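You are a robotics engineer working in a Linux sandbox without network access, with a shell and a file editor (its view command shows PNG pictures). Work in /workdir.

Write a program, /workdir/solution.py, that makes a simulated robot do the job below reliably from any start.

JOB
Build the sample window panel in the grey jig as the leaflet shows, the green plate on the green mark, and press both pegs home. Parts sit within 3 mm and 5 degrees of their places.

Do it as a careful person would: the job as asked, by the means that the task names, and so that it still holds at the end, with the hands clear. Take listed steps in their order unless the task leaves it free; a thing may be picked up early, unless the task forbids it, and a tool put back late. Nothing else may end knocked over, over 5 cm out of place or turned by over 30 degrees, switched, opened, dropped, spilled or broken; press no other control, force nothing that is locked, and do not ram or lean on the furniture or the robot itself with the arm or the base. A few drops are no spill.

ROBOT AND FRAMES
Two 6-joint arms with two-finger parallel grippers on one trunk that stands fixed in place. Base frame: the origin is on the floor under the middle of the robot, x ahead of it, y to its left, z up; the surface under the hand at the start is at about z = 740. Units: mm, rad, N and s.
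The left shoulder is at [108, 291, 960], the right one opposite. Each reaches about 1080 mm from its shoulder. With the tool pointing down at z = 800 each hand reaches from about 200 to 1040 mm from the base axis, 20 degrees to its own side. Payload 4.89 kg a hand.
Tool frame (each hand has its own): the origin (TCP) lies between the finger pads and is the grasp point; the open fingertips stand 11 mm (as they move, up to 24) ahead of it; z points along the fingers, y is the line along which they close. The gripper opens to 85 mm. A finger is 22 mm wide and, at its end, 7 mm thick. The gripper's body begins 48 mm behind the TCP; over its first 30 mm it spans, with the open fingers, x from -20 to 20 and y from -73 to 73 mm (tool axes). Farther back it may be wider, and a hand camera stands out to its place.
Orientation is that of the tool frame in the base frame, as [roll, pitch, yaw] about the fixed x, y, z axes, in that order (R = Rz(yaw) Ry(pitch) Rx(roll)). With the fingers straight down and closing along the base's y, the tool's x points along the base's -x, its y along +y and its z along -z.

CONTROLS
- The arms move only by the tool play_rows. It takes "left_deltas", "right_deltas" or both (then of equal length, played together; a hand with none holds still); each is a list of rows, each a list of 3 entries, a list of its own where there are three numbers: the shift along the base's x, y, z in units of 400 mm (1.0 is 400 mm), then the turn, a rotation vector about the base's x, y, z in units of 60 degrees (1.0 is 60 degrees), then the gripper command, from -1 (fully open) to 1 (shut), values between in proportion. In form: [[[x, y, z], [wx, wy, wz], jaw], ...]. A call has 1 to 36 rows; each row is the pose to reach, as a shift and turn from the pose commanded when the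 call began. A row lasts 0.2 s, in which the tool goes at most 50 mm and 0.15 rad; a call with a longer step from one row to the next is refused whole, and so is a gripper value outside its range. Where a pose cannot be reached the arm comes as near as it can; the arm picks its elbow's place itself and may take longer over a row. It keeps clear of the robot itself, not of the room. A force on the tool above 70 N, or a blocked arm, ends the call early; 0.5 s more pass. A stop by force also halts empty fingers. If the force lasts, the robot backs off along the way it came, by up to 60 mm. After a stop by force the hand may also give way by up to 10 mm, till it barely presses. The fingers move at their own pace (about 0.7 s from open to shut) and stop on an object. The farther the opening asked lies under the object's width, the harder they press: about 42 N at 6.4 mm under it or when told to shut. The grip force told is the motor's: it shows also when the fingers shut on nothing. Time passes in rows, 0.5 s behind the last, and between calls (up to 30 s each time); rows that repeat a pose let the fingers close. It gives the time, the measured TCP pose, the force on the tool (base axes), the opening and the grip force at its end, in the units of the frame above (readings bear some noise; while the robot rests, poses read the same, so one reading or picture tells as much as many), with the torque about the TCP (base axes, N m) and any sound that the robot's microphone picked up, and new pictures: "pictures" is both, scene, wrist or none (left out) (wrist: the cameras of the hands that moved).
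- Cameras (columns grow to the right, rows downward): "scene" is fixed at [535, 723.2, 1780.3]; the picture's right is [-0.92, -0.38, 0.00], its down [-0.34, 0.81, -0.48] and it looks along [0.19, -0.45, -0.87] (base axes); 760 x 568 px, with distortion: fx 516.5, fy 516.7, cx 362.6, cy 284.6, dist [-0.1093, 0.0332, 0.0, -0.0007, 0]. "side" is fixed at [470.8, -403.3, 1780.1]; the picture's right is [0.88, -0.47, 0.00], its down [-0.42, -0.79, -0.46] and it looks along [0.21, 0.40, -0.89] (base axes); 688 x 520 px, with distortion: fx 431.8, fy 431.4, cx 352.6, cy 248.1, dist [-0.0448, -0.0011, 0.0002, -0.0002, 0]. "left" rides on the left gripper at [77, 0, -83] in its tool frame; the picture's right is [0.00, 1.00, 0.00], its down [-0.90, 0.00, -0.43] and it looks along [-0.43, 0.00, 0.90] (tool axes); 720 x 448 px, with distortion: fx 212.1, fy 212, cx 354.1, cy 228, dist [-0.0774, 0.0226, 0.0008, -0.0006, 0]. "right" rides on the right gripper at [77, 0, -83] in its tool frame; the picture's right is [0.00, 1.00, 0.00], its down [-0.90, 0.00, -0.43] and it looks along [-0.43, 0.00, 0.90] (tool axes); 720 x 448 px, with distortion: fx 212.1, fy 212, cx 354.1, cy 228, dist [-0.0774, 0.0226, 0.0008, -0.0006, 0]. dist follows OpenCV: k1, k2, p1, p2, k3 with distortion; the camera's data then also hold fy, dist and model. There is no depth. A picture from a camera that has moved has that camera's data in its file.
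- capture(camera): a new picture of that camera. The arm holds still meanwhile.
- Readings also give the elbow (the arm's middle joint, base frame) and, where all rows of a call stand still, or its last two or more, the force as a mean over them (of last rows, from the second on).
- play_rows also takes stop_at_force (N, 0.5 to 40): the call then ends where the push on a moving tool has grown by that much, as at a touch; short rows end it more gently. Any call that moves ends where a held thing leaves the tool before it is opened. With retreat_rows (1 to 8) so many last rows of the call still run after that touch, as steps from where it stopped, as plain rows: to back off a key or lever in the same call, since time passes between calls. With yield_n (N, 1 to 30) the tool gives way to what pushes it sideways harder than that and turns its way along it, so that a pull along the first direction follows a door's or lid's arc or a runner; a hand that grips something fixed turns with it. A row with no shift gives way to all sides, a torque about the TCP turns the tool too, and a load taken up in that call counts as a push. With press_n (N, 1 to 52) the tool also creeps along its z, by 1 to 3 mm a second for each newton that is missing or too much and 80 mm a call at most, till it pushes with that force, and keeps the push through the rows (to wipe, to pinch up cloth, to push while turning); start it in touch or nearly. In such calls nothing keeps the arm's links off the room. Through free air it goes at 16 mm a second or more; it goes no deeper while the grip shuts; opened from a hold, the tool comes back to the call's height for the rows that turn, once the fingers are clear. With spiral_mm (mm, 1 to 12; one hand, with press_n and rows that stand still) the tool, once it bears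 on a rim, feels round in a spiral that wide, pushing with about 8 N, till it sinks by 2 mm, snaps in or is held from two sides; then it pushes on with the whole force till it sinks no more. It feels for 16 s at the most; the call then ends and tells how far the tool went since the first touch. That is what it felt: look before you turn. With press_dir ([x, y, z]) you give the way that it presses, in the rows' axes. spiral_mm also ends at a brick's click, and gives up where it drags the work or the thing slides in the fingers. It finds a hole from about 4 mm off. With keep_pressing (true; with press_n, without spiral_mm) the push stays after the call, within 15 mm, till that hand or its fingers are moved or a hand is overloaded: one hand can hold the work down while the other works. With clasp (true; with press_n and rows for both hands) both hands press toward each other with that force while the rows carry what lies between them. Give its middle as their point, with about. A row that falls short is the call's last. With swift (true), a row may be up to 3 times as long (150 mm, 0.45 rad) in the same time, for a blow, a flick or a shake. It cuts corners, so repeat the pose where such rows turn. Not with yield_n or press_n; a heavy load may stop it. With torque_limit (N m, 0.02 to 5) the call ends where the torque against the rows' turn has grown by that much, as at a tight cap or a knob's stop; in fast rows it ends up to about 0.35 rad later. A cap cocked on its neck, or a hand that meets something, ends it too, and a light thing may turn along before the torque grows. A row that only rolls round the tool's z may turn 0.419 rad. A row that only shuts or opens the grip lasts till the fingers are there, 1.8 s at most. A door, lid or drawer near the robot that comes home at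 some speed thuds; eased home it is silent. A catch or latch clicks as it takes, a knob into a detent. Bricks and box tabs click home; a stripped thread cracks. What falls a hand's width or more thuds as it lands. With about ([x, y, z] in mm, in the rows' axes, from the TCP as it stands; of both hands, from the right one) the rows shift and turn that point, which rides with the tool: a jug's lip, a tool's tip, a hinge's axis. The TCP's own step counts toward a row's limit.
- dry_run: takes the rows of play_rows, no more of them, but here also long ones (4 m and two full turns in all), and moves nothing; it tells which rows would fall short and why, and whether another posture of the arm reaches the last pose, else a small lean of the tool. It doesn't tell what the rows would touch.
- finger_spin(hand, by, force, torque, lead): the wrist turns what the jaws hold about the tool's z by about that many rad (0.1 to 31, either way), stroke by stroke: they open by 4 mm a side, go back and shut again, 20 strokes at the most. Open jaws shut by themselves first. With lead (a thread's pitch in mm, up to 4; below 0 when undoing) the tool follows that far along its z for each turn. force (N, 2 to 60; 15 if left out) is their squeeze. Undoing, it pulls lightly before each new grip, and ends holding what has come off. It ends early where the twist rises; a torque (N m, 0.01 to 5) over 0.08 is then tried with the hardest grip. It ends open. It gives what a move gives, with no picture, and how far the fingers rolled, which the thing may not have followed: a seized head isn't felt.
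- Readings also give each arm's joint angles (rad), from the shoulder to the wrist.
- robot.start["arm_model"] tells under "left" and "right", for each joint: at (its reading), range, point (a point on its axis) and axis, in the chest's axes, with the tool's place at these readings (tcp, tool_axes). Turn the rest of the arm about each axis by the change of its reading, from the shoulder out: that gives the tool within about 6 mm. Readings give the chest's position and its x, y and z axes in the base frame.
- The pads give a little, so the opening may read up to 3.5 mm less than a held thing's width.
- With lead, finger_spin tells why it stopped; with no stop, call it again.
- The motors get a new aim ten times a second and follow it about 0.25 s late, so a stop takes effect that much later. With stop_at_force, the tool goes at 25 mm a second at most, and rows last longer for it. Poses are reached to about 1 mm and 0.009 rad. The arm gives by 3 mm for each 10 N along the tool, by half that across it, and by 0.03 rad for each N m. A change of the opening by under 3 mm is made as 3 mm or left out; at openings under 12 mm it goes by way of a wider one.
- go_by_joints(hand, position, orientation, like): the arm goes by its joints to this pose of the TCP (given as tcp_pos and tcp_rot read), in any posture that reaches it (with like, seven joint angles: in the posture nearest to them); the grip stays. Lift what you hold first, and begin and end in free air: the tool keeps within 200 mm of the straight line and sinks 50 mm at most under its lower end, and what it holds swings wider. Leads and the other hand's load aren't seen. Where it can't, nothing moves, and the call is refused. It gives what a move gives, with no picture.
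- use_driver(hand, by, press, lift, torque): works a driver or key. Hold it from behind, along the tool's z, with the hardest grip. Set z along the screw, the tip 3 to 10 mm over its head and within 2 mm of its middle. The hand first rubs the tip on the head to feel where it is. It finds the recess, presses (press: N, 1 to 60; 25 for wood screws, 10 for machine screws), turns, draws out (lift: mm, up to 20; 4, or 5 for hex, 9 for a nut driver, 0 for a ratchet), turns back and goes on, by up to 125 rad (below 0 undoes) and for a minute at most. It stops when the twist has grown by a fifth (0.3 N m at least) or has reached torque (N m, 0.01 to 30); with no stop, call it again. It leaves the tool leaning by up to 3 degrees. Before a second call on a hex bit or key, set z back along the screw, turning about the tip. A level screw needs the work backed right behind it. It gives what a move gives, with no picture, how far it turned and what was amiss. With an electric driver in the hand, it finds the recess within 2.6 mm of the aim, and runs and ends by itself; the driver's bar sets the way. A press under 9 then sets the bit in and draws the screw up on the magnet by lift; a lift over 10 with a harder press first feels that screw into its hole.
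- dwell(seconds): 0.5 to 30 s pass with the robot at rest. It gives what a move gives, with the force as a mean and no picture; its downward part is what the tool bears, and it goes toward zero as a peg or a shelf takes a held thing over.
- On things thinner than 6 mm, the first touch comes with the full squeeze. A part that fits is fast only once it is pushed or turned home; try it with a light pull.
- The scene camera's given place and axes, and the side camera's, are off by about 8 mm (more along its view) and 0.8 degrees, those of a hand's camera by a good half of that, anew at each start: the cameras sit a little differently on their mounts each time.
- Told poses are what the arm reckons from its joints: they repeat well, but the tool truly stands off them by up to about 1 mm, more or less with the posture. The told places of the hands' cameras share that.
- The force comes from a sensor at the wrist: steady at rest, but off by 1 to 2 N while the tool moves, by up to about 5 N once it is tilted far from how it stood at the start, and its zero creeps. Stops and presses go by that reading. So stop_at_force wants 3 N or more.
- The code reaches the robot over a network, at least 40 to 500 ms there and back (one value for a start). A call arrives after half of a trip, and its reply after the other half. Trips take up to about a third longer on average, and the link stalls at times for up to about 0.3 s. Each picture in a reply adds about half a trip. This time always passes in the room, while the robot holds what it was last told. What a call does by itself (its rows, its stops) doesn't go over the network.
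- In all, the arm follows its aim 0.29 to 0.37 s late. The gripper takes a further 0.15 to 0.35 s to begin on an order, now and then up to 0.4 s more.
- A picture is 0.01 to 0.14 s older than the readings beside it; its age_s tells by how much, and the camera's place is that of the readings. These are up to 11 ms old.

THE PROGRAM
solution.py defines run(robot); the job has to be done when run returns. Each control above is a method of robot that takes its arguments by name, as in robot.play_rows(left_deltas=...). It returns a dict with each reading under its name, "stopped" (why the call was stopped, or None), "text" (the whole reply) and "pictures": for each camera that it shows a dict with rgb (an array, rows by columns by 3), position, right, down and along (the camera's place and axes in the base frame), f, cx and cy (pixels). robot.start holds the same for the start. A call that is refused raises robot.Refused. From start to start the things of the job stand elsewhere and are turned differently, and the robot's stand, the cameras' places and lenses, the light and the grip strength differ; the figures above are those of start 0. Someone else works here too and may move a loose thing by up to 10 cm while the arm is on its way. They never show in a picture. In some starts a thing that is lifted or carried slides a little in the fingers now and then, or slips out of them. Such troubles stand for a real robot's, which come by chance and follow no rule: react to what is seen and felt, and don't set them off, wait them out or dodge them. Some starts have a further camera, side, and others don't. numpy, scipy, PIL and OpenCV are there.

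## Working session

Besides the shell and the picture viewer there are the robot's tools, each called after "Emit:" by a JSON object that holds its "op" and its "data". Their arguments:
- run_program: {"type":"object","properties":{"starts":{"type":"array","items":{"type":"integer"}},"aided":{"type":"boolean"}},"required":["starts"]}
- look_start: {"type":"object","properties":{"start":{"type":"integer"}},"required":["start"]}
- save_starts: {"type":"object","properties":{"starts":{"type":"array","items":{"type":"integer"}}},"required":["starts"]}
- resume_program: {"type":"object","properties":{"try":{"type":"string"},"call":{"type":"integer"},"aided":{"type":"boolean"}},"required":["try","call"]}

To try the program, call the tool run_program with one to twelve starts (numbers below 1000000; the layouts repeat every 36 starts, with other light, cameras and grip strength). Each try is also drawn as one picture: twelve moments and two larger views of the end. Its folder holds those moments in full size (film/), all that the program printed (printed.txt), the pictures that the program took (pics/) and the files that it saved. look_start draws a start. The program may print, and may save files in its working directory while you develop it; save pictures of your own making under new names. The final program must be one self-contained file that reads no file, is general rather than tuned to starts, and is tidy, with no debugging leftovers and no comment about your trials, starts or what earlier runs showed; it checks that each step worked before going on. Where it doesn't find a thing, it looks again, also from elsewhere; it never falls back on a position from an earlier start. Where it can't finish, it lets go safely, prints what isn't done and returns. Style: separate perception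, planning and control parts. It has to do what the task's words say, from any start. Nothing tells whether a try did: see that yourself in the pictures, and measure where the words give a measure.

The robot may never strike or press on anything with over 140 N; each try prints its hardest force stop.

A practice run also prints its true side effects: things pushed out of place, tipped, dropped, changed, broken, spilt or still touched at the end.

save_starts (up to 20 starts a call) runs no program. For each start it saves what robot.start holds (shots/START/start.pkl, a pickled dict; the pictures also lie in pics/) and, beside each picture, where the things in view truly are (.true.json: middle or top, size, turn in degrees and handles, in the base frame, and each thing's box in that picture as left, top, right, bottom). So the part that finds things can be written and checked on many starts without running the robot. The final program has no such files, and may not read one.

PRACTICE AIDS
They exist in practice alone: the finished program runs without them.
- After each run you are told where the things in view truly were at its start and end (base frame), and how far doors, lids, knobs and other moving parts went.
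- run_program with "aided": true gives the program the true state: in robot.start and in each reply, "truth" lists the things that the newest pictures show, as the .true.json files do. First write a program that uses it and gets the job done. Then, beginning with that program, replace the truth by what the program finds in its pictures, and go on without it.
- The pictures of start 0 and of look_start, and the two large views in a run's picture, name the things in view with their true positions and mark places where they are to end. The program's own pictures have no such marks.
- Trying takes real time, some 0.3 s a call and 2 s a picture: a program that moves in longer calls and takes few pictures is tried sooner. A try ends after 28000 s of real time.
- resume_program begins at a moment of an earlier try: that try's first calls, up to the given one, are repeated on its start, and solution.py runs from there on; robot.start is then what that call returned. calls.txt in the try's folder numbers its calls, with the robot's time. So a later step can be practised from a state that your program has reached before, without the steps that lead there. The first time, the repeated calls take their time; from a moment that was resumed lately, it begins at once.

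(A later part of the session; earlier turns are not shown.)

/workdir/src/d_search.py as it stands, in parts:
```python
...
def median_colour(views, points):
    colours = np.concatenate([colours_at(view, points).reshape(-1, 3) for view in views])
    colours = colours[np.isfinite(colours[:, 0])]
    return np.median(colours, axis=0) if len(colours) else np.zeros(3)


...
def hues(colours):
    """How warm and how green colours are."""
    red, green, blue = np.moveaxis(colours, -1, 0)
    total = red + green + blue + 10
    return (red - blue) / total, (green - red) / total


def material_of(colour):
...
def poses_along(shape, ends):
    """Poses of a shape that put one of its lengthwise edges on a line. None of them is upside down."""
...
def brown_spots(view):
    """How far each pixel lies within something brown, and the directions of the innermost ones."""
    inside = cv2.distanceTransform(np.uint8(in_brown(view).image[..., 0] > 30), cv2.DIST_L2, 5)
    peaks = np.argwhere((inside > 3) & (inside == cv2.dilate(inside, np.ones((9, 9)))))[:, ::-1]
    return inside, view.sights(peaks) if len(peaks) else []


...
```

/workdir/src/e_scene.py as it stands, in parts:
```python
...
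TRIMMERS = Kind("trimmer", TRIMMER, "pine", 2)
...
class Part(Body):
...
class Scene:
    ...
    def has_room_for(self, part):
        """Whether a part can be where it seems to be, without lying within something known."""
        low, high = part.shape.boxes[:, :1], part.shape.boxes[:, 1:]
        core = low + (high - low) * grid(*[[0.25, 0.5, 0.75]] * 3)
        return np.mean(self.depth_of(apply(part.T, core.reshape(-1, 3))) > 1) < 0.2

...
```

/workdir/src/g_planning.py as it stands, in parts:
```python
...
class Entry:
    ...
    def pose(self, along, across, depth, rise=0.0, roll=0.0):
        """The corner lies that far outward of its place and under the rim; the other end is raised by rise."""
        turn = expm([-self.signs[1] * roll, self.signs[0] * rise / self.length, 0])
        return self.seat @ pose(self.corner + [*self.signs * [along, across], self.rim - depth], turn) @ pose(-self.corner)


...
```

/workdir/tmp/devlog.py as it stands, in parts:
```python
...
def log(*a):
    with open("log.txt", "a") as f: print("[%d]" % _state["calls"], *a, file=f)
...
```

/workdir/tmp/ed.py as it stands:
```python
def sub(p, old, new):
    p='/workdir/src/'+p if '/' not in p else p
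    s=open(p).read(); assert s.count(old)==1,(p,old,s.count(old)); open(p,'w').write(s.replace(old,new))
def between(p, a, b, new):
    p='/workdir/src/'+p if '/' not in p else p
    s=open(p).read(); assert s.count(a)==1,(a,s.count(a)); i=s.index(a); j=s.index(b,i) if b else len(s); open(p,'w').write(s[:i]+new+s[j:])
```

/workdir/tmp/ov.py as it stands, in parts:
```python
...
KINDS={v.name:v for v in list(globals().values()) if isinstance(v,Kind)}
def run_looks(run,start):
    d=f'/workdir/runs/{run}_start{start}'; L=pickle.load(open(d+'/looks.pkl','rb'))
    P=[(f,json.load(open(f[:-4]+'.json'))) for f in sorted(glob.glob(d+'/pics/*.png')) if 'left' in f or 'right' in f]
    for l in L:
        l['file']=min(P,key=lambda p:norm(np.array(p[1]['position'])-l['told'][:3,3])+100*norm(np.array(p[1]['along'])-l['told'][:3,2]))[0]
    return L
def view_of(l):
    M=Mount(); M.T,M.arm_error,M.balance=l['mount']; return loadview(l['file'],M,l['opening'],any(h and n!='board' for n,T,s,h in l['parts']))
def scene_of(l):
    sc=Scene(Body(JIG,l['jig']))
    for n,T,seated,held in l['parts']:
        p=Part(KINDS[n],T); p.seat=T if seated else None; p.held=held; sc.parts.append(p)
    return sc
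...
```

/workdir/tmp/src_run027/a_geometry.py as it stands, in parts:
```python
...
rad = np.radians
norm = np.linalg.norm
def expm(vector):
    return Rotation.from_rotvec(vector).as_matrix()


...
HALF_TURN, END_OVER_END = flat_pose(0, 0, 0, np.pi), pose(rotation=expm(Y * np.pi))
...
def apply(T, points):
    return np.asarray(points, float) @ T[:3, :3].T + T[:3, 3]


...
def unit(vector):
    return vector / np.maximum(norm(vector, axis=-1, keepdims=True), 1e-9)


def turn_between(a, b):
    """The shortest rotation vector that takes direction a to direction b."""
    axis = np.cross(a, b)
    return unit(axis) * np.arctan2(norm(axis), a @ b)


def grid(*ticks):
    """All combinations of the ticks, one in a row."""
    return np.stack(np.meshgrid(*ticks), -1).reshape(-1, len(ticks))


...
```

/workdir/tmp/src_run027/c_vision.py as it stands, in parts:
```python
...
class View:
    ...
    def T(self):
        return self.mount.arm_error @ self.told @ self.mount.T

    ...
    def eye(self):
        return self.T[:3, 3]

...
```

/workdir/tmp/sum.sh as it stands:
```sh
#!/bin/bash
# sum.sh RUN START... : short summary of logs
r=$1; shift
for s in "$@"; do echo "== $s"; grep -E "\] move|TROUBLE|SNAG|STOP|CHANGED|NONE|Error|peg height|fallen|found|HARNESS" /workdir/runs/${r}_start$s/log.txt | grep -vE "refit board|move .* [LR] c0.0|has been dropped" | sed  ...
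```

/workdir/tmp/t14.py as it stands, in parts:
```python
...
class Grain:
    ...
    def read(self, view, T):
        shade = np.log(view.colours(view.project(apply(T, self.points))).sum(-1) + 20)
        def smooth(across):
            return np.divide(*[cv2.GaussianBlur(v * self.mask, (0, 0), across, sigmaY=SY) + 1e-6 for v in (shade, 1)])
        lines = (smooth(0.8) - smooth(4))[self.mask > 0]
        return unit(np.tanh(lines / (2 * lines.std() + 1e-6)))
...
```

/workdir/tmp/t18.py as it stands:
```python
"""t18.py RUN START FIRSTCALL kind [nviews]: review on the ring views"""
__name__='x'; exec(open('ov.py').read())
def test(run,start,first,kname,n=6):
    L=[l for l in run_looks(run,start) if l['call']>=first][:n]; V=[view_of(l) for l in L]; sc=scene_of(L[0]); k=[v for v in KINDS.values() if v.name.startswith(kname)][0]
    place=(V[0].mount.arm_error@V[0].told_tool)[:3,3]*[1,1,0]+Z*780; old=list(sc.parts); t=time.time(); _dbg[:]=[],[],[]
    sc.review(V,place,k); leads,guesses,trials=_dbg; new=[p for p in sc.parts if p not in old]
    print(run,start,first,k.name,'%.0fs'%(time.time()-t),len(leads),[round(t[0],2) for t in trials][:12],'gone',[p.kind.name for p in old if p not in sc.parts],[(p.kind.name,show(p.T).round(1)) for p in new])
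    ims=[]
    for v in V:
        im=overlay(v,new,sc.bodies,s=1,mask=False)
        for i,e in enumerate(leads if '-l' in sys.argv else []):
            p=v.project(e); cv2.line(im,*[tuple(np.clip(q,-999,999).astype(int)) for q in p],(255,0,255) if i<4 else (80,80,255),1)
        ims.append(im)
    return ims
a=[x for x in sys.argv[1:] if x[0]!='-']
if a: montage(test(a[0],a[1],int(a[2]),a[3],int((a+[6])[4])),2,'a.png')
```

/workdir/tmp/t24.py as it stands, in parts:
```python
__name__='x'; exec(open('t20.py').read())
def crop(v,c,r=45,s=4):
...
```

Emit:
{"op": "run_program", "data": {"starts": [19,20,24,25,27,29,30,31,32,33,34,35]}}

```text
start 19: the program ran to its end; ended at 1570 s after 632 calls; force stops 0; side effects: none; picture: runs/029_start19/film.png
truly, at the start (base frame, mm): sole plate middle [551.0, 554.0, 771.0], turned 176.0 degrees; head plate middle [571.0, 685.0, 771.0], turned 146.0 degrees; wall stud middle [903.0, 504.0, 771.0], turned 88.0 degrees; window trimmer middle [879.0, 211.0, 771.0], turned -95.0 degrees; insulation block middle [430.0, -327.0, 770.0], turned 53.0 degrees; wall stud middle [700.0, 468.0, 771.0], turned 170.0 degrees; window trimmer middle [904.0, 37.0, 771.0], turned -95.0 degrees; insulation block middle [894.0, -326.0, 770.0], turned 86.0 degrees; sheathing board middle [725.0, -170.0, 776.0], turned 0.0 degrees; oak peg middle [1044.0, 444.0, 749.0], turned 101.0 degrees; oak peg middle [879.0, 713.0, 749.0], turned 125.0 degrees
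truly, at the end (base frame, mm): sole plate middle [681.0, 321.0, 789.0], turned 180.0 degrees; head plate middle [680.0, -2.0, 789.0], turned 0.0 degrees; wall stud middle [599.0, 160.0, 789.0], turned -90.0 degrees; window trimmer middle [680.0, 85.0, 789.0], turned -180.0 degrees; insulation block middle [680.0, 278.0, 788.0], turned -90.0 degrees; wall stud middle [762.0, 160.0, 789.0], turned 90.0 degrees; window trimmer middle [681.0, 235.0, 789.0], turned -180.0 degrees; insulation block middle [681.0, 41.0, 788.0], turned 90.0 degrees; sheathing board middle [680.0, 160.0, 825.0], turned -90.0 degrees; oak peg middle [1132.0, 475.0, 749.0], turned 40.0 degrees; oak peg middle [681.0, 321.0, 822.0], turned 110.0 degrees
Stopped: the fingers did not close on the peg
Not in place: 1 x peg

start 20: the program ran to its end; ended at 985 s after 463 calls; force stops 0; side effects: none; picture: runs/029_start20/film.png
truly, at the start (base frame, mm): sole plate middle [645.0, 502.0, 771.0], turned -180.0 degrees; head plate middle [629.0, 649.0, 771.0], turned 123.0 degrees; wall stud middle [712.0, 362.0, 771.0], turned 3.0 degrees; window trimmer middle [890.0, 244.0, 771.0], turned -93.0 degrees; insulation block middle [616.0, -451.0, 770.0], turned 56.0 degrees; wall stud middle [649.0, 435.0, 771.0], turned 2.0 degrees; window trimmer middle [875.0, -21.0, 771.0], turned -83.0 degrees; insulation block middle [776.0, -438.0, 770.0], turned 156.0 degrees; sheathing board middle [725.0, -220.0, 776.0], turned 0.0 degrees; oak peg middle [988.0, 455.0, 749.0], turned -38.0 degrees; oak peg middle [788.0, 573.0, 749.0], turned -49.0 degrees
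truly, at the end (base frame, mm): sole plate middle [681.0, 271.0, 789.0], turned 180.0 degrees; head plate middle [680.0, -51.0, 789.0], turned 0.0 degrees; wall stud middle [761.0, 109.0, 789.0], turned 90.0 degrees; window trimmer middle [680.0, 184.0, 789.0], turned 180.0 degrees; insulation block middle [680.0, -8.0, 788.0], turned 90.0 degrees; wall stud middle [599.0, 109.0, 789.0], turned -90.0 degrees; window trimmer middle [680.0, 34.0, 789.0], turned 0.0 degrees; insulation block middle [681.0, 228.0, 788.0], turned 90.0 degrees; sheathing board middle [680.0, 109.0, 825.0], turned 90.0 degrees; oak peg middle [681.0, 271.0, 823.0], turned 18.0 degrees; oak peg middle [680.0, -51.0, 822.0], turned -132.0 degrees
The panel is built.

start 24: the program ran to its end; ended at 1249 s after 559 calls; force stops 0; side effects: none; picture: runs/029_start24/film.png
truly, at the start (base frame, mm): sole plate middle [581.0, 501.0, 771.0], turned 177.0 degrees; head plate middle [655.0, 579.0, 771.0], turned -180.0 degrees; wall stud middle [706.0, 351.0, 771.0], turned 0.0 degrees; window trimmer middle [910.0, 419.0, 771.0], turned -4.0 degrees; insulation block middle [636.0, -453.0, 770.0], turned 100.0 degrees; wall stud middle [636.0, 430.0, 771.0], turned 2.0 degrees; window trimmer middle [879.0, -32.0, 771.0], turned -73.0 degrees; insulation block middle [935.0, -438.0, 770.0], turned 149.0 degrees; sheathing board middle [725.0, -220.0, 776.0], turned 0.0 degrees; oak peg middle [784.0, 507.0, 749.0], turned 57.0 degrees; oak peg middle [710.0, 648.0, 749.0], turned -85.0 degrees
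truly, at the end (base frame, mm): sole plate middle [680.0, 271.0, 789.0], turned 180.0 degrees; head plate middle [680.0, -52.0, 789.0], turned 0.0 degrees; wall stud middle [598.0, 109.0, 789.0], turned -90.0 degrees; window trimmer middle [679.0, 184.0, 789.0], turned 180.0 degrees; insulation block middle [680.0, 227.0, 788.0], turned 90.0 degrees; wall stud middle [761.0, 109.0, 789.0], turned -90.0 degrees; window trimmer middle [680.0, 34.0, 789.0], turned 0.0 degrees; insulation block middle [678.0, -8.0, 788.0], turned -90.0 degrees; sheathing board middle [681.0, 110.0, 825.0], turned 90.0 degrees; oak peg middle [680.0, 271.0, 823.0], turned 9.0 degrees; oak peg middle [680.0, -52.0, 822.0], turned 151.0 degrees
The panel is built.

start 25: the program ran to its end; ended at 1862 s after 815 calls; force stops 0; side effects: none; picture: runs/029_start25/film.png
truly, at the start (base frame, mm): sole plate middle [580.0, 493.0, 771.0], turned -173.0 degrees; head plate middle [754.0, 626.0, 771.0], turned 17.0 degrees; wall stud middle [640.0, 353.0, 771.0], turned -175.0 degrees; window trimmer middle [924.0, 154.0, 771.0], turned -118.0 degrees; insulation block middle [686.0, -460.0, 770.0], turned -27.0 degrees; wall stud middle [757.0, 423.0, 771.0], turned 0.0 degrees; window trimmer middle [906.0, -10.0, 771.0], turned -89.0 degrees; insulation block middle [852.0, -438.0, 770.0], turned 39.0 degrees; sheathing board middle [775.0, -220.0, 776.0], turned 0.0 degrees; oak peg middle [767.0, 512.0, 749.0], turned -6.0 degrees; oak peg middle [1028.0, 478.0, 749.0], turned 103.0 degrees
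truly, at the end (base frame, mm): sole plate middle [731.0, 270.0, 789.0], turned 180.0 degrees; head plate middle [729.0, -52.0, 789.0], turned 0.0 degrees; wall stud middle [811.0, 109.0, 789.0], turned 90.0 degrees; window trimmer middle [730.0, 34.0, 789.0], turned 0.0 degrees; insulation block middle [730.0, -8.0, 788.0], turned 90.0 degrees; wall stud middle [649.0, 109.0, 789.0], turned -90.0 degrees; window trimmer middle [730.0, 184.0, 789.0], turned 0.0 degrees; insulation block middle [731.0, 228.0, 788.0], turned 90.0 degrees; sheathing board middle [730.0, 109.0, 825.0], turned -90.0 degrees; oak peg middle [679.0, 347.0, 760.0], turned 59.0 degrees; oak peg middle [1028.0, 478.0, 749.0], turned 103.0 degrees
Stopped: the fingers met something at the peg
Not in place: 2 x peg

start 27: the program ran to its end; ended at 1411 s after 545 calls; force stops 0; side effects: none; picture: runs/029_start27/film.png
truly, at the start (base frame, mm): sole plate middle [625.0, 500.0, 771.0], turned 179.0 degrees; head plate middle [525.0, 604.0, 771.0], turned 22.0 degrees; wall stud middle [636.0, 350.0, 771.0], turned -1.0 degrees; window trimmer middle [835.0, 202.0, 771.0], turned -99.0 degrees; insulation block middle [477.0, -399.0, 770.0], turned 102.0 degrees; wall stud middle [608.0, 431.0, 771.0], turned -4.0 degrees; window trimmer middle [819.0, 41.0, 771.0], turned -95.0 degrees; insulation block middle [748.0, -394.0, 770.0], turned 112.0 degrees; sheathing board middle [675.0, -220.0, 776.0], turned 0.0 degrees; oak peg middle [766.0, 655.0, 749.0], turned 146.0 degrees; oak peg middle [904.0, 601.0, 749.0], turned 137.0 degrees
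truly, at the end (base frame, mm): sole plate middle [630.0, 271.0, 789.0], turned -180.0 degrees; head plate middle [631.0, -52.0, 789.0], turned 0.0 degrees; wall stud middle [712.0, 109.0, 789.0], turned 90.0 degrees; window trimmer middle [630.0, 184.0, 789.0], turned 180.0 degrees; insulation block middle [630.0, 226.0, 788.0], turned 90.0 degrees; wall stud middle [549.0, 109.0, 789.0], turned -90.0 degrees; window trimmer middle [630.0, 34.0, 789.0], turned -180.0 degrees; insulation block middle [631.0, -9.0, 788.0], turned 90.0 degrees; sheathing board middle [631.0, 110.0, 825.0], turned 90.0 degrees; oak peg middle [630.0, 271.0, 823.0], turned 137.0 degrees; oak peg middle [631.0, -52.0, 823.0], turned -44.0 degrees
The panel is built.

start 29: the program ran to its end; ended at 1858 s after 706 calls; force stops 0; side effects: none; picture: runs/029_start29/film.png
truly, at the start (base frame, mm): sole plate middle [712.0, 534.0, 771.0], turned -169.0 degrees; head plate middle [746.0, 683.0, 771.0], turned 13.0 degrees; wall stud middle [732.0, 355.0, 771.0], turned -1.0 degrees; window trimmer middle [932.0, 250.0, 771.0], turned -96.0 degrees; insulation block middle [765.0, -448.0, 770.0], turned -133.0 degrees; wall stud middle [637.0, 429.0, 771.0], turned 4.0 degrees; window trimmer middle [939.0, -3.0, 771.0], turned -98.0 degrees; insulation block middle [928.0, -388.0, 770.0], turned 87.0 degrees; sheathing board middle [775.0, -220.0, 776.0], turned 0.0 degrees; oak peg middle [952.0, 368.0, 749.0], turned 27.0 degrees; oak peg middle [967.0, 618.0, 749.0], turned 20.0 degrees
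truly, at the end (base frame, mm): sole plate middle [731.0, 271.0, 789.0], turned 180.0 degrees; head plate middle [730.0, -52.0, 789.0], turned 0.0 degrees; wall stud middle [812.0, 109.0, 789.0], turned 90.0 degrees; window trimmer middle [731.0, 185.0, 789.0], turned 179.0 degrees; insulation block middle [730.0, -9.0, 788.0], turned -90.0 degrees; wall stud middle [649.0, 110.0, 789.0], turned -90.0 degrees; window trimmer middle [730.0, 35.0, 789.0], turned 179.0 degrees; insulation block middle [704.0, 114.0, 819.0], turned 27.0 degrees; sheathing board middle [775.0, -220.0, 776.0], turned 0.0 degrees; oak peg middle [952.0, 368.0, 749.0], turned 27.0 degrees; oak peg middle [967.0, 618.0, 749.0], turned 20.0 degrees
Stopped: a insulation block was not found
Not in place: 1 x insulation block, 1 x board, 2 x peg

start 30: the program ran to its end; ended at 1514 s after 622 calls; force stops 0; side effects: none; picture: runs/029_start30/film.png
truly, at the start (base frame, mm): sole plate middle [714.0, 397.0, 771.0], turned -180.0 degrees; head plate middle [710.0, 453.0, 771.0], turned 179.0 degrees; wall stud middle [686.0, 250.0, 771.0], turned 0.0 degrees; window trimmer middle [991.0, 300.0, 771.0], turned 33.0 degrees; insulation block middle [462.0, -501.0, 770.0], turned 31.0 degrees; wall stud middle [622.0, 333.0, 771.0], turned -2.0 degrees; window trimmer middle [867.0, 114.0, 771.0], turned -107.0 degrees; insulation block middle [984.0, -410.0, 770.0], turned -96.0 degrees; sheathing board middle [725.0, -320.0, 776.0], turned 0.0 degrees; oak peg middle [682.0, 554.0, 749.0], turned 111.0 degrees; oak peg middle [953.0, 419.0, 749.0], turned 151.0 degrees
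truly, at the end (base frame, mm): sole plate middle [680.0, 170.0, 789.0], turned 180.0 degrees; head plate middle [680.0, -152.0, 789.0], turned 0.0 degrees; wall stud middle [599.0, 9.0, 789.0], turned -90.0 degrees; window trimmer middle [680.0, -66.0, 789.0], turned 0.0 degrees; insulation block middle [681.0, -109.0, 788.0], turned 90.0 degrees; wall stud middle [761.0, 9.0, 789.0], turned -90.0 degrees; window trimmer middle [680.0, 83.0, 789.0], turned 180.0 degrees; insulation block middle [681.0, 127.0, 788.0], turned -90.0 degrees; sheathing board middle [680.0, 8.0, 825.0], turned 90.0 degrees; oak peg middle [680.0, -152.0, 823.0], turned -175.0 degrees; oak peg middle [680.0, 170.0, 822.0], turned -160.0 degrees
The panel is built.

start 31: the program ran to its end; ended at 1243 s after 519 calls; force stops 0; side effects: none; picture: runs/029_start31/film.png
truly, at the start (base frame, mm): sole plate middle [636.0, 418.0, 771.0], turned -179.0 degrees; head plate middle [651.0, 486.0, 771.0], turned -5.0 degrees; wall stud middle [651.0, 306.0, 771.0], turned -2.0 degrees; window trimmer middle [876.0, 163.0, 771.0], turned 100.0 degrees; insulation block middle [910.0, -470.0, 770.0], turned -145.0 degrees; wall stud middle [986.0, 343.0, 771.0], turned -174.0 degrees; window trimmer middle [885.0, -72.0, 771.0], turned 109.0 degrees; insulation block middle [673.0, -512.0, 770.0], turned 57.0 degrees; sheathing board middle [725.0, -270.0, 776.0], turned 0.0 degrees; oak peg middle [836.0, 590.0, 749.0], turned 1.0 degrees; oak peg middle [954.0, 483.0, 749.0], turned -58.0 degrees
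truly, at the end (base frame, mm): sole plate middle [681.0, 220.0, 789.0], turned 180.0 degrees; head plate middle [680.0, -101.0, 789.0], turned 0.0 degrees; wall stud middle [599.0, 60.0, 789.0], turned -90.0 degrees; window trimmer middle [680.0, 134.0, 789.0], turned 0.0 degrees; insulation block middle [681.0, 178.0, 788.0], turned -90.0 degrees; wall stud middle [762.0, 60.0, 789.0], turned 90.0 degrees; window trimmer middle [680.0, -15.0, 789.0], turned -180.0 degrees; insulation block middle [680.0, -58.0, 788.0], turned 90.0 degrees; sheathing board middle [680.0, 60.0, 825.0], turned 90.0 degrees; oak peg middle [680.0, -101.0, 822.0], turned -109.0 degrees; oak peg middle [681.0, 220.0, 823.0], turned -114.0 degrees
The panel is built.

start 32: the program ran to its end; ended at 1561 s after 696 calls; force stops 0; side effects: none; picture: runs/029_start32/film.png
truly, at the start (base frame, mm): sole plate middle [698.0, 558.0, 771.0], turned 177.0 degrees; head plate middle [584.0, 669.0, 771.0], turned 167.0 degrees; wall stud middle [732.0, 417.0, 771.0], turned 2.0 degrees; window trimmer middle [904.0, 275.0, 771.0], turned -88.0 degrees; insulation block middle [626.0, -368.0, 770.0], turned -46.0 degrees; wall stud middle [712.0, 493.0, 771.0], turned 1.0 degrees; window trimmer middle [886.0, 58.0, 771.0], turned -95.0 degrees; insulation block middle [781.0, -336.0, 770.0], turned 62.0 degrees; sheathing board middle [725.0, -170.0, 776.0], turned 0.0 degrees; oak peg middle [995.0, 438.0, 749.0], turned 114.0 degrees; oak peg middle [952.0, 546.0, 749.0], turned 24.0 degrees
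truly, at the end (base frame, mm): sole plate middle [680.0, 320.0, 789.0], turned -180.0 degrees; head plate middle [681.0, -2.0, 789.0], turned 0.0 degrees; wall stud middle [762.0, 159.0, 789.0], turned 90.0 degrees; window trimmer middle [681.0, 84.0, 789.0], turned 180.0 degrees; insulation block middle [681.0, 41.0, 788.0], turned -90.0 degrees; wall stud middle [599.0, 159.0, 789.0], turned -90.0 degrees; window trimmer middle [681.0, 234.0, 789.0], turned 0.0 degrees; insulation block middle [680.0, 278.0, 788.0], turned -90.0 degrees; sheathing board middle [681.0, 159.0, 825.0], turned -90.0 degrees; oak peg middle [681.0, -2.0, 822.0], turned 109.0 degrees; oak peg middle [680.0, 320.0, 823.0], turned 32.0 degrees
The panel is built.

start 33: the program ran to its end; ended at 1851 s after 704 calls; force stops 0; side effects: none; picture: runs/029_start33/film.png
truly, at the start (base frame, mm): sole plate middle [764.0, 343.0, 771.0], turned 179.0 degrees; head plate middle [806.0, 411.0, 771.0], turned 180.0 degrees; wall stud middle [794.0, 206.0, 771.0], turned -1.0 degrees; window trimmer middle [974.0, 64.0, 771.0], turned -101.0 degrees; insulation block middle [640.0, -583.0, 770.0], turned 29.0 degrees; wall stud middle [768.0, 280.0, 771.0], turned -2.0 degrees; window trimmer middle [962.0, -170.0, 771.0], turned -85.0 degrees; insulation block middle [804.0, -555.0, 770.0], turned -100.0 degrees; sheathing board middle [825.0, -370.0, 776.0], turned 0.0 degrees; oak peg middle [849.0, 497.0, 749.0], turned 85.0 degrees; oak peg middle [959.0, 284.0, 749.0], turned 105.0 degrees
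truly, at the end (base frame, mm): sole plate middle [780.0, 120.0, 789.0], turned 180.0 degrees; head plate middle [780.0, -202.0, 789.0], turned 0.0 degrees; wall stud middle [699.0, -41.0, 789.0], turned -90.0 degrees; window trimmer middle [780.0, 33.0, 789.0], turned 180.0 degrees; insulation block middle [781.0, 76.0, 788.0], turned 90.0 degrees; wall stud middle [861.0, -41.0, 789.0], turned -90.0 degrees; window trimmer middle [779.0, -116.0, 789.0], turned 0.0 degrees; insulation block middle [779.0, -159.0, 788.0], turned 90.0 degrees; sheathing board middle [780.0, -40.0, 825.0], turned 90.0 degrees; oak peg middle [780.0, 120.0, 823.0], turned 140.0 degrees; oak peg middle [780.0, -202.0, 823.0], turned -109.0 degrees
The panel is built.

start 34: the program ran to its end; ended at 1775 s after 644 calls; force stops 0; side effects: none; picture: runs/029_start34/film.png
truly, at the start (base frame, mm): sole plate middle [751.0, 449.0, 771.0], turned -179.0 degrees; head plate middle [759.0, 546.0, 771.0], turned -175.0 degrees; wall stud middle [736.0, 306.0, 771.0], turned -3.0 degrees; window trimmer middle [921.0, 137.0, 771.0], turned 79.0 degrees; insulation block middle [541.0, -502.0, 770.0], turned -95.0 degrees; wall stud middle [730.0, 379.0, 771.0], turned 4.0 degrees; window trimmer middle [918.0, -81.0, 771.0], turned -114.0 degrees; insulation block middle [897.0, -463.0, 770.0], turned 105.0 degrees; sheathing board middle [775.0, -270.0, 776.0], turned 0.0 degrees; oak peg middle [1028.0, 365.0, 749.0], turned -105.0 degrees; oak peg middle [1064.0, 540.0, 749.0], turned 115.0 degrees
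truly, at the end (base frame, mm): sole plate middle [730.0, 221.0, 789.0], turned 180.0 degrees; head plate middle [730.0, -101.0, 789.0], turned 0.0 degrees; wall stud middle [811.0, 59.0, 789.0], turned 90.0 degrees; window trimmer middle [876.0, 160.0, 814.0], turned -25.0 degrees; insulation block middle [541.0, -502.0, 770.0], turned -95.0 degrees; wall stud middle [649.0, 60.0, 789.0], turned -90.0 degrees; window trimmer middle [730.0, -16.0, 789.0], turned 180.0 degrees; insulation block middle [897.0, -463.0, 770.0], turned 105.0 degrees; sheathing board middle [775.0, -270.0, 776.0], turned 0.0 degrees; oak peg middle [1028.0, 365.0, 749.0], turned -105.0 degrees; oak peg middle [1064.0, 540.0, 749.0], turned 115.0 degrees
Stopped: a trimmer was not found
Not in place: 1 x trimmer, 2 x insulation block, 1 x board, 2 x peg

start 35: the program ran to its end; ended at 1186 s after 472 calls; force stops 0; side effects: none; picture: runs/029_start35/film.png
truly, at the start (base frame, mm): sole plate middle [684.0, 441.0, 771.0], turned 178.0 degrees; head plate middle [701.0, 527.0, 771.0], turned 6.0 degrees; wall stud middle [663.0, 303.0, 771.0], turned -176.0 degrees; window trimmer middle [934.0, 197.0, 771.0], turned -95.0 degrees; insulation block middle [601.0, -480.0, 770.0], turned -12.0 degrees; wall stud middle [733.0, 370.0, 771.0], turned 2.0 degrees; window trimmer middle [946.0, -8.0, 771.0], turned 94.0 degrees; insulation block middle [913.0, -469.0, 770.0], turned -51.0 degrees; sheathing board middle [775.0, -270.0, 776.0], turned 0.0 degrees; oak peg middle [963.0, 558.0, 749.0], turned -19.0 degrees; oak peg middle [701.0, 647.0, 749.0], turned 87.0 degrees
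truly, at the end (base frame, mm): sole plate middle [730.0, 220.0, 789.0], turned 180.0 degrees; head plate middle [730.0, -102.0, 789.0], turned 0.0 degrees; wall stud middle [811.0, 59.0, 789.0], turned 90.0 degrees; window trimmer middle [730.0, 134.0, 789.0], turned -180.0 degrees; insulation block middle [729.0, -60.0, 788.0], turned 90.0 degrees; wall stud middle [648.0, 59.0, 789.0], turned -90.0 degrees; window trimmer middle [730.0, -16.0, 789.0], turned -180.0 degrees; insulation block middle [730.0, 177.0, 788.0], turned -90.0 degrees; sheathing board middle [729.0, 60.0, 825.0], turned 90.0 degrees; oak peg middle [730.0, -102.0, 822.0], turned -142.0 degrees; oak peg middle [730.0, 220.0, 823.0], turned 12.0 degrees
The panel is built.
```

```bash
cd /workdir/tmp; ./sum.sh 029 19 | tail -32 | cut -c1-110; ./sum.sh 029 25 | sed -n '/HARNESS DROP 2 11/,$p' | head -50 | cut -c1-110
```

```text
== 19
[86] watch 1.9 1.9 [ 1. 0.1 0. -16.7] [ 1. 0. -0.2 -23.7] CHANGED
[209] move trimmer R c8.7 (s-36 p16 r0 d16) [904.0 38.3 770.4 0.0 0.0 84.8]
[236] watch 2.0 2.0 [ 2.2 0.1 0.1 -18.6] [ 2.2 0.2 -1.4 0.7] CHANGED
[334] watch 1.9 1.9 [2.5 1.5 0.4 4.6] [ 2.5 2.4 -0.1 4.5] CHANGED
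[351] move peg L* c0.1 (s-14 p10 r-0 d20) [877.2 714.0 747.8 0.0 10.0 -160.7]
[359] HARNESS DROP 2 17 [444.6 159.9 863.3 -0.0 10.1 120.0]
[404] peg height 0.2
[407] move peg L* c2.0 (s-19 p-14 r0 d16) [1043.3 445.0 747.8 0.0 10.0 148.9]
[413] HARNESS DROP 2 3 [1010.2 438.7 922.5 0.0 10.3 149.1]
[429] fallen peg 150 [0.9 0.9 0.9 0.6 0.6 0.6] [1092.7 458.7 749.1 8.9 20.8 46.8]
[432] TROUBLE no hand can take the peg
[447] TROUBLE no hand can take the peg
[463] TROUBLE no hand can take the peg
[478] TROUBLE no hand can take the peg
[493] TROUBLE no hand can take the peg
[509] TROUBLE no hand can take the peg
[524] TROUBLE no hand can take the peg
[539] TROUBLE no hand can take the peg
[555] TROUBLE no hand can take the peg
[570] TROUBLE no hand can take the peg
[585] TROUBLE no hand can take the peg
[601] move peg L* c10.0 (s-12 p39 r4 d10) [1093.0 459.2 749.1 0.1 20.1 52.7]
[608] TROUBLE the fingers did not close on the peg
[623] move peg L* c9.8 (s2 p18 r-10 d9) [1102.1 456.6 750.7 0.5 20.4 65.9]
[629] TROUBLE the fingers did not close on the peg
```

```bash
cd /workdir/tmp && ./sum.sh 029 29 34 | cut -c1-110 | head -90
```

```text
== 29
[102] watch 1.8 1.8 [ 0.9 0.7 1.6 -13.4] [ 1. 0.9 2.7 18.4] CHANGED
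[139] watch 1.6 1.6 [ 0. -0.8 4.6 12.6] [ 0. -0.8 4.6 12.6] CHANGED
[140] HARNESS DROP 3 1 [806.3 107.5 869.5 -14.0 2.0 89.5]
[153] fallen stud 0.9 [808.6 109.6 842.6 -8.4 0.0 89.9]
[153] found stud [808.6 109.6 842.6 -8.4 0.0 89.9]
[155] move stud L* c0.0 (s0 p0 r0 d28) [809.2 110.2 841.9 -9.2 -0.1 90.0]
[247] move trimmer R c9.1 (s-36 p24 r0 d16) [940.2 -1.7 770.9 0.0 0.0 82.3]
[321] move insulation block R c2.6 (s-18 p8 r0 d11) [929.7 -387.6 769.9 0.0 0.0 -2.6]
[328] HARNESS DROP 2 13 [744.4 186.1 871.9 0.0 -0.0 -0.0]
[341] fallen insulation block 0.0 [729.6 -11.7 789.4 5.3 0.2 -179.6]
[357] TROUBLE a insulation block was not found
[370] fallen insulation block 0.0 [1015.7 -23.7 828.1 28.5 -0.6 91.0]
[386] TROUBLE a insulation block was not found
[399] fallen insulation block 0.0 [1032.2 131.7 842.2 -53.4 -16.7 86.8]
[415] TROUBLE a insulation block was not found
[428] fallen insulation block 0.0 [997.8 -28.5 849.4 57.0 11.0 71.4]
[444] TROUBLE a insulation block was not found
[457] fallen insulation block 0.0 [1016.8 -2.8 825.9 32.6 -0.2 91.0]
[473] TROUBLE a insulation block was not found
[486] fallen insulation block 0.0 [987.1 118.8 857.5 14.6 0.0 -90.2]
[502] TROUBLE a insulation block was not found
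[515] fallen insulation block 0.0 [999.9 -29.1 847.6 58.8 10.3 72.9]
[531] TROUBLE a insulation block was not found
[544] fallen insulation block 0.0 [1016.1 -23.9 828.0 27.6 -0.6 91.0]
[560] TROUBLE a insulation block was not found
[573] fallen insulation block 0.0 [987.0 114.4 857.8 14.6 0.0 -90.1]
[589] TROUBLE a insulation block was not found
[602] fallen insulation block 0.0 [1017.4 -40.5 829.0 26.1 8.5 70.7]
[618] TROUBLE a insulation block was not found
[631] fallen insulation block 0.0 [1015.8 -23.7 827.2 30.5 -0.1 90.1]
[647] TROUBLE a insulation block was not found
[660] fallen insulation block 0.0 [732.1 -11.0 791.4 2.3 2.6 179.7]
[676] TROUBLE a insulation block was not found
[689] fallen insulation block 0.0 [1016.7 -1.0 824.5 -54.8 0.7 -86.5]
[705] TROUBLE a insulation block was not found
== 34
[44] HARNESS DROP 2 6 [730.6 219.1 874.7 -0.2 -0.2 -179.9]
[57] fallen sole plate 0.8 [739.3 141.8 776.3 -88.7 0.1 -175.7]
[57] found sole plate [739.3 141.8 776.3 -88.7 0.1 -175.7]
[60] move sole plate L* c5.7 (s0 p34 r90 d32) [740.9 141.6 777.4 -89.2 0.2 -176.0]
[73] move sole plate R* c5.7 (s0 p34 r0 d28) [495.1 56.9 859.6 -112.5 89.9 -141.6]
[116] watch 1.7 1.7 [ -0.1 -0. 0.2 -19. ] [ -0.1 0. -0.3 -20.6] CHANGED
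[229] move trimmer R c1.3 (s0 p8 r0 d28) [919.1 -82.0 771.5 0.0 0.0 66.5]
[237] watch 2.0 2.0 [ 1.6 1.1 -0. -0.1] [ 1.6 1.1 -0.7 4.1] CHANGED
[266] move trimmer L c1.3 (s0 p-8 r0 d28) [921.9 135.5 771.5 0.0 0.0 78.6]
[273] HARNESS DROP 2 9 [802.8 136.5 904.4 -0.0 -1.9 32.7]
[285] fallen trimmer 0.4 [692.0 -164.3 817.2 48.8 2.5 -0.5]
[301] TROUBLE a trimmer was not found
[314] fallen trimmer 0.0 [876.8 158.8 813.1 0.3 -53.3 154.1]
[330] TROUBLE a trimmer was not found
[343] fallen trimmer 0.3 [745.4 -177.1 820.8 -54.1 -13.6 168.5]
[359] TROUBLE a trimmer was not found
[372] fallen trimmer 0.0 [876.7 158.9 813.5 0.3 53.3 -25.5]
[388] TROUBLE a trimmer was not found
[401] fallen trimmer 0.5 [698.4 -150.1 825.8 72.9 -0.0 -0.2]
[401] found trimmer [697.6 -149.9 825.1 74.1 -0.0 -0.1]
[404] move trimmer R* c8.8 (s0 p0 r-22 d28) [697.4 -160.1 826.3 76.4 -0.0 0.2]
[410] TROUBLE the fingers did not close on the trimmer
[423] fallen trimmer 0.4 [775.5 -309.4 773.3 15.5 -0.6 0.4]
[423] fallen trimmer 0.4 [775.5 -309.4 773.3 15.5 -0.6 0.4]
[440] TROUBLE a trimmer was not found
[453] fallen trimmer 0.0 [876.8 159.0 813.5 -0.4 -53.3 154.2]
[469] TROUBLE a trimmer was not found
[482] fallen trimmer 0.0 [876.8 158.9 813.0 -0.5 53.2 -25.9]
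[498] TROUBLE a trimmer was not found
[511] fallen trimmer 0.4 [699.5 -178.4 821.1 -49.9 -9.8 171.6]
[527] TROUBLE a trimmer was not found
[540] fallen trimmer 0.4 [1001.1 -37.1 845.8 28.6 -11.1 -97.9]
[556] TROUBLE a trimmer was not found
[569] fallen trimmer 0.0 [876.3 158.9 813.0 0.6 -53.4 154.1]
[585] TROUBLE a trimmer was not found
[598] fallen trimmer 0.4 [977.3 -69.3 847.5 -52.8 15.2 -71.9]
[614] TROUBLE a trimmer was not found
[627] fallen trimmer 0.0 [876.8 158.8 813.5 0.4 53.2 -25.7]
[643] TROUBLE a trimmer was not found
```

```bash
cd /workdir/tmp && python3 t18.py 029 34 303 trim -v 2>&1 | cut -c1-200 && cp a.png b.png && python3 t18.py 029 29 329 insu -v -l 2>&1 | cut -c1-200; ./sum.sh 029 25 | tail -42 | cut -c1-110
```

```text
   fallen trimmer 0.0 [876.81 158.89 813.19  -0.4   53.38 -25.89]
029 34 303 trimmer 10s 14 [np.float64(0.0), np.float64(0.0), np.float64(0.0), np.float64(0.0), np.float64(0.0), np.float64(0.0)] gone [] []
   fallen insulation block 0.0 [728.89 -11.02 788.72   1.77  -1.99 179.91]
029 29 329 insulation block 9s 14 [np.float64(0.0), np.float64(0.0), np.float64(0.0), np.float64(0.0), np.float64(0.0), np.float64(0.0)] gone [] []
[193] fallen trimmer 0.8 [735.9 187.0 808.8 -91.0 -29.4 29.8]
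[193] found trimmer [735.9 187.0 808.8 -91.1 -29.4 29.8]
[196] move trimmer L* c5.7 (s0 p-34 r-90 d32) [735.7 187.4 810.7 -91.0 -29.1 30.2]
[209] move trimmer L* c7.0 (s18 p-34 r0 d28) [494.8 109.9 810.0 178.1 -89.6 1.6]
[265] move trimmer R c4.0 (s-18 p16 r0 d28) [906.1 -9.2 771.7 0.0 0.0 91.2]
[272] HARNESS DROP 2 18 [730.1 184.4 904.1 -0.0 -0.1 -0.1]
[285] fallen trimmer 0.8 [746.1 213.3 812.0 -90.2 32.8 179.8]
[285] found trimmer [746.1 213.3 812.0 -90.2 32.9 179.8]
[287] move trimmer L* c8.2 (s-36 p34 r-90 d32) [745.7 214.3 811.9 -90.2 33.0 -179.7]
[299] move trimmer L* c7.0 (s-18 p34 r0 d28) [496.6 114.1 809.7 146.4 89.6 116.0]
[360] watch 1.8 1.8 [ 0.2 0.8 4.3 -35.8] [ 0.4 0.6 6.1 -0.9] CHANGED
[368] TROUBLE the insulation block has slipped out of the fingers
[381] found insulation block [730.9 -7.6 788.7 0.0 -0.0 179.4]
[385] TROUBLE the insulation block is not home
[397] fallen insulation block 0.6 [730.0 -13.0 833.4 48.5 0.2 0.2]
[397] found insulation block [730.1 -13.0 833.4 48.5 0.2 0.2]
[400] move insulation block R* c11.3 (s0 p0 r-22 d16) [726.7 -9.2 831.4 49.2 0.2 0.0]
[425] watch 1.9 1.9 [ 1.7 0.7 -0.7 5.3] [ 1.7 0.7 -0.4 -4.3] CHANGED
[448] watch 1.7 1.7 [ 2.2 -0.1 -0.7 -0. ] [ 2.2 -0.1 -1.9 5.2] CHANGED
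[486] watch 1.7 1.7 [ 0.4 0.7 2.8 -31.6] [ 0.4 0.2 0.5 -11.5] CHANGED
[508] HARNESS DROP 1 4 [774.8 -220.1 861.2 -0.0 0.4 -0.0]
[521] found board [773.2 -223.5 776.7 0.0 0.0 0.3]
[562] HARNESS DROP 2 8 [733.2 293.7 897.8 6.0 82.6 66.2]
[579] fallen peg 177 [0.8 0.5 0.5 0.5 0.5 0.5] [678.9 348.0 762.4 87.5 -89.5 -100.8]
[581] move peg R* c7.3 (s3 p-35 r-0 d9) [678.7 347.3 762.8 87.6 -89.5 -87.6]
[584] TROUBLE the fingers met something at the peg
[601] move peg L* c7.8 (s4 p-42 r0 d8) [679.1 348.1 761.4 -127.3 -89.5 126.0]
[605] TROUBLE the fingers met something at the peg
[638] move peg R* c7.3 (s3 p-35 r-0 d9) [678.7 348.3 760.9 -79.7 -89.2 79.1]
[641] TROUBLE the fingers met something at the peg
[658] move peg L* c7.8 (s4 p-42 r0 d8) [680.6 347.7 759.9 -71.8 -89.3 71.1]
[662] TROUBLE the fingers met something at the peg
[695] move peg R* c7.3 (s3 p-35 r-0 d9) [679.4 347.6 759.5 -70.8 -89.1 70.2]
[698] TROUBLE the fingers met something at the peg
[715] move peg L* c7.8 (s4 p-42 r0 d8) [680.6 348.0 759.8 -44.5 -89.0 43.8]
[719] TROUBLE the fingers met something at the peg
[752] move peg R* c7.3 (s3 p-35 r-0 d9) [678.8 348.0 760.7 -66.0 -88.6 65.5]
[755] TROUBLE the fingers met something at the peg
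[772] move peg L* c7.8 (s4 p-42 r0 d8) [679.9 347.8 760.6 -76.3 -88.7 75.6]
[776] TROUBLE the fingers met something at the peg
[809] move peg R* c7.3 (s3 p-35 r-0 d9) [679.0 348.2 760.7 -50.6 -88.4 50.5]
[812] TROUBLE the fingers met something at the peg
```

View /workdir/tmp/a.png

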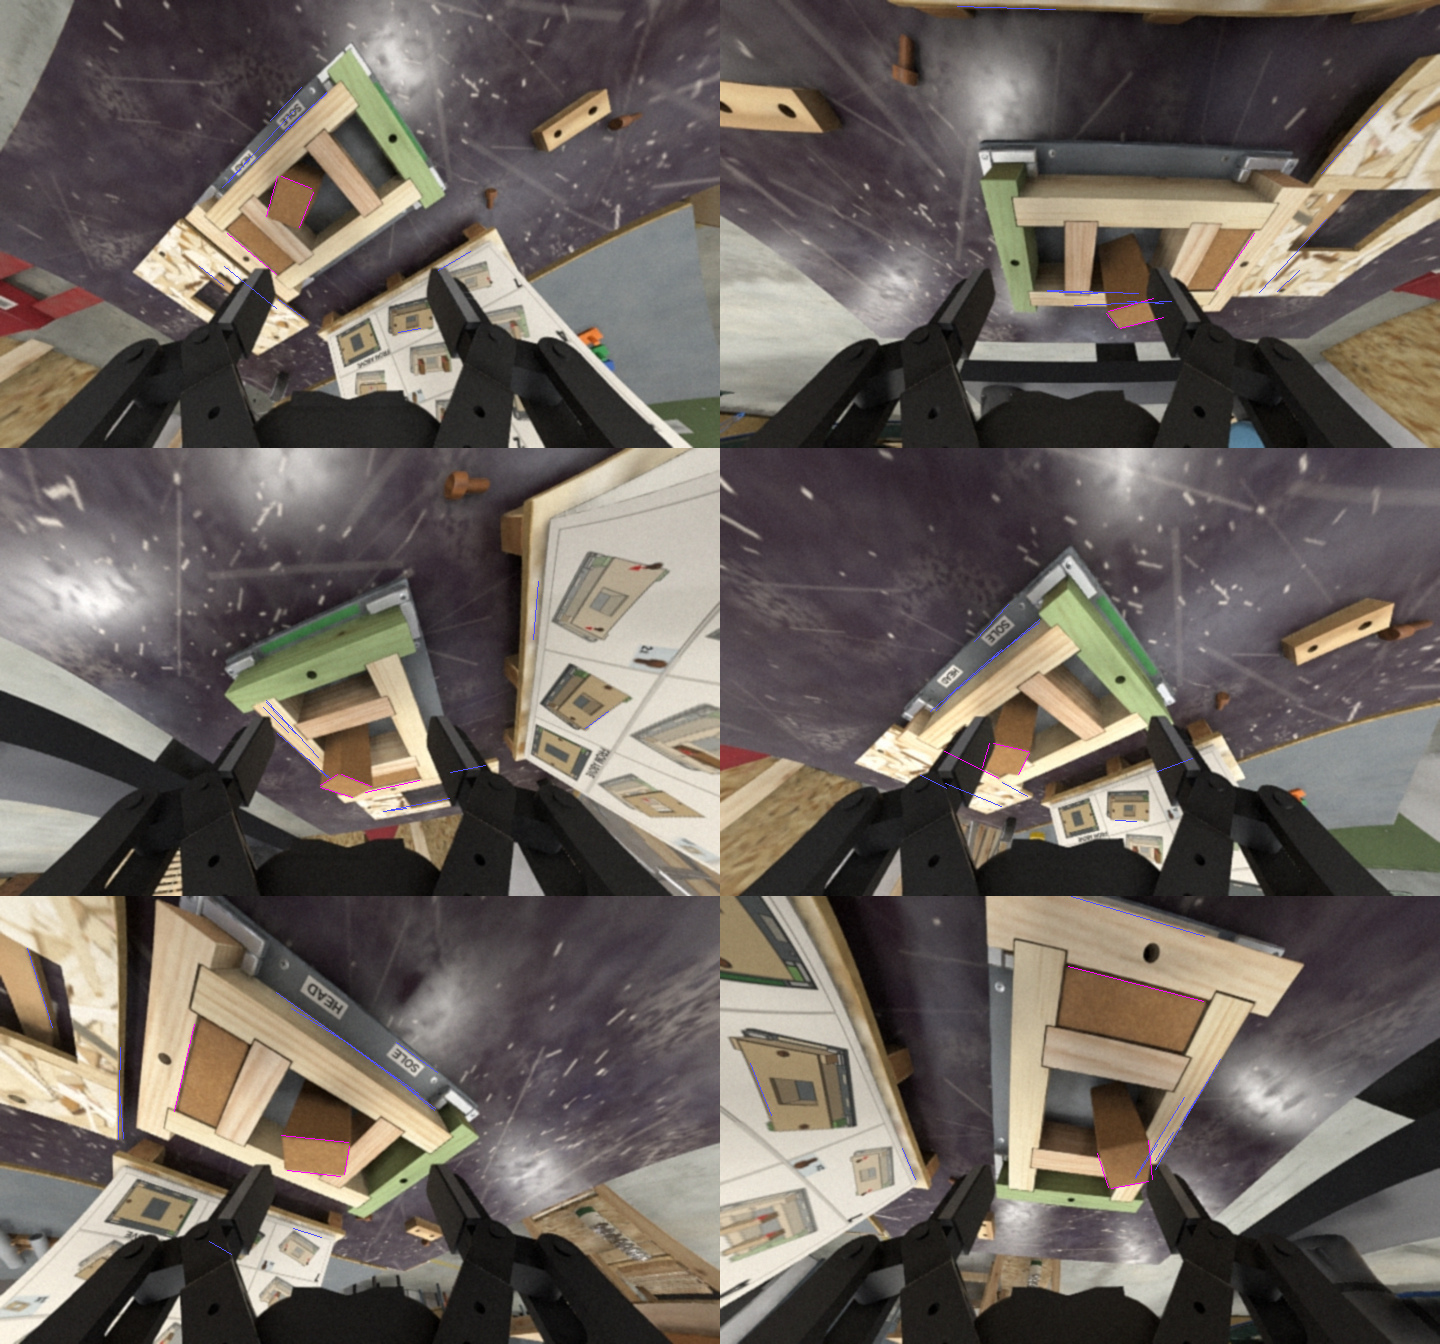

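```bash
cd /workdir/tmp && python3 - <<'E'
from ed import *
between('d_search.py','def poses_along(','def brown_spots(','''def poses_along(shape, ends):
    """Poses of a shape that put one of its edges on a line. None of them is upside down."""
    length, along = norm(ends[1] - ends[0]), unit(ends[1] - ends[0])
    line, poses = pose(ends.mean(0), expm(turn_between(X, along))), []
    for axes in (np.roll(np.eye(3), k, axis=0) for k in range(3)):
        size = axes @ shape.size
        if not poses or size[0] > length - 8:
            spare = max(size[0] - length, 0) / 2 + 4
            slides, rolls, ways = grid(np.arange(-spare, spare + 1, 5.0), rad(np.arange(0, 360, 5)), [-1, 1]).T
            corners = np.c_[slides, ways * size[1] / 2, np.full(len(ways), size[2] / 2)]
            poses.extend(line @ pose(rotation=expm(X * rolls[:, None])) @ pose(corners, axes))
    poses = np.array(poses)
    return np.where(poses[:, 2:3, 2:3] < 0, poses @ END_OVER_END, poses)


''')
E
cat > t50.py <<'E'
__name__='x'; exec(open('t24.py').read())
def faces(part,views):
    out=[]
    half=part.shape.size/2
    for axis in range(3):
        points = grid(np.linspace(0.2, 0.4, 7), *[np.linspace(-0.3, 0.3, 4)] * 2) * half
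        points[:, axis] = half[axis] * np.sign(part.T[2, axis])
        n=part.T[:3,axis]*np.sign(part.T[2,axis]); vs=[v for v in views if unit(v.eye-apply(part.T,points[0]))@n>0.2]
        if vs:
            c=median_colour(vs,apply(part.T,points)[None]); out.append((axis,round(abs(part.T[2,axis]),2),np.round(hues(c),3).tolist(),round(c.mean()),material_of(c)))
    return out
def ring(run,s,c): 
    L=[l for l in run_looks(run,s) if l['call']>=c][:6]; return [view_of(l) for l in L],scene_of(L[0])
def P(k,v): return Part(k,pose(v[:3],Rotation.from_euler('xyz',rad(v[3:])).as_matrix()))
V,sc=ring('029',34,303); p=P(TRIMMERS,[876.81,158.89,813.19,-0.4,53.38,-25.89]); print(faces(p,V),sc.has_room_for(p))
for d in sorted(glob.glob('/workdir/runs/02[3-9]_start*')):
    run,st=d[14:].split('_start')
    if not os.path.exists(d+'/looks.pkl'): continue
    for x in open(d+'/log.txt'):
        if '   found' in x:
            c=int(x.split(']')[0][1:]); name=x.split('found ')[1].split(' [')[0]; v=eval('['+x.split(' [')[-1])
            p=P(KINDS[name],v)
            if name!='board' and abs(p.T[2,0])>0.4:
                L=[l for l in run_looks(run,st) if l['call']<=c][-6:]; print(run,st,name,faces(p,[view_of(l) for l in L]))
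E
sed -i 's/^__name__/import os\n__name__/' t50.py; python3 t50.py 2>&1 | sed 's/np.float[0-9]*//g' | cut -c1-220; python3 t18.py 029 29 329 insu -v 2>&1 | cut -c1-200
```

```text
[(0, (0.8), [0.1599999964237213, -0.07699999958276749], 141, 'brown'), (1, (0.0), [0.12600000202655792, -0.06499999761581421], 84, 'pine'), (2, (0.6), [0.11900000274181366, -0.05400000140070915], 148, 'pine')] True
027 74 trimmer [(0, (0.57), [0.16300000250339508, -0.07900000363588333], 124, 'brown'), (1, (0.0), [0.15199999511241913, -0.07199999690055847], 80, 'brown'), (2, (0.82), [0.12200000137090683, -0.05700000002980232], 150, 
Traceback (most recent call last):
  File "/workdir/tmp/t50.py", line 20, in <module>
    for x in open(d+'/log.txt'):
             ~~~~^^^^^^^^^^^^^^
FileNotFoundError: [Errno 2] No such file or directory: '/workdir/runs/028_start20/log.txt'
   fallen insulation block 0.75 [704.02 114.23 818.06 -21.06  88.74 -84.  ]
   found insulation block [704.01 114.24 818.06 -21.41  88.74 -84.34]
029 29 329 insulation block 9s 14 [np.float64(0.75), np.float64(0.75), np.float64(0.0), np.float64(0.0), np.float64(0.0), np.float64(0.0)] gone [] [('insulation block', array([704. , 114.2, 818.1, -21
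```

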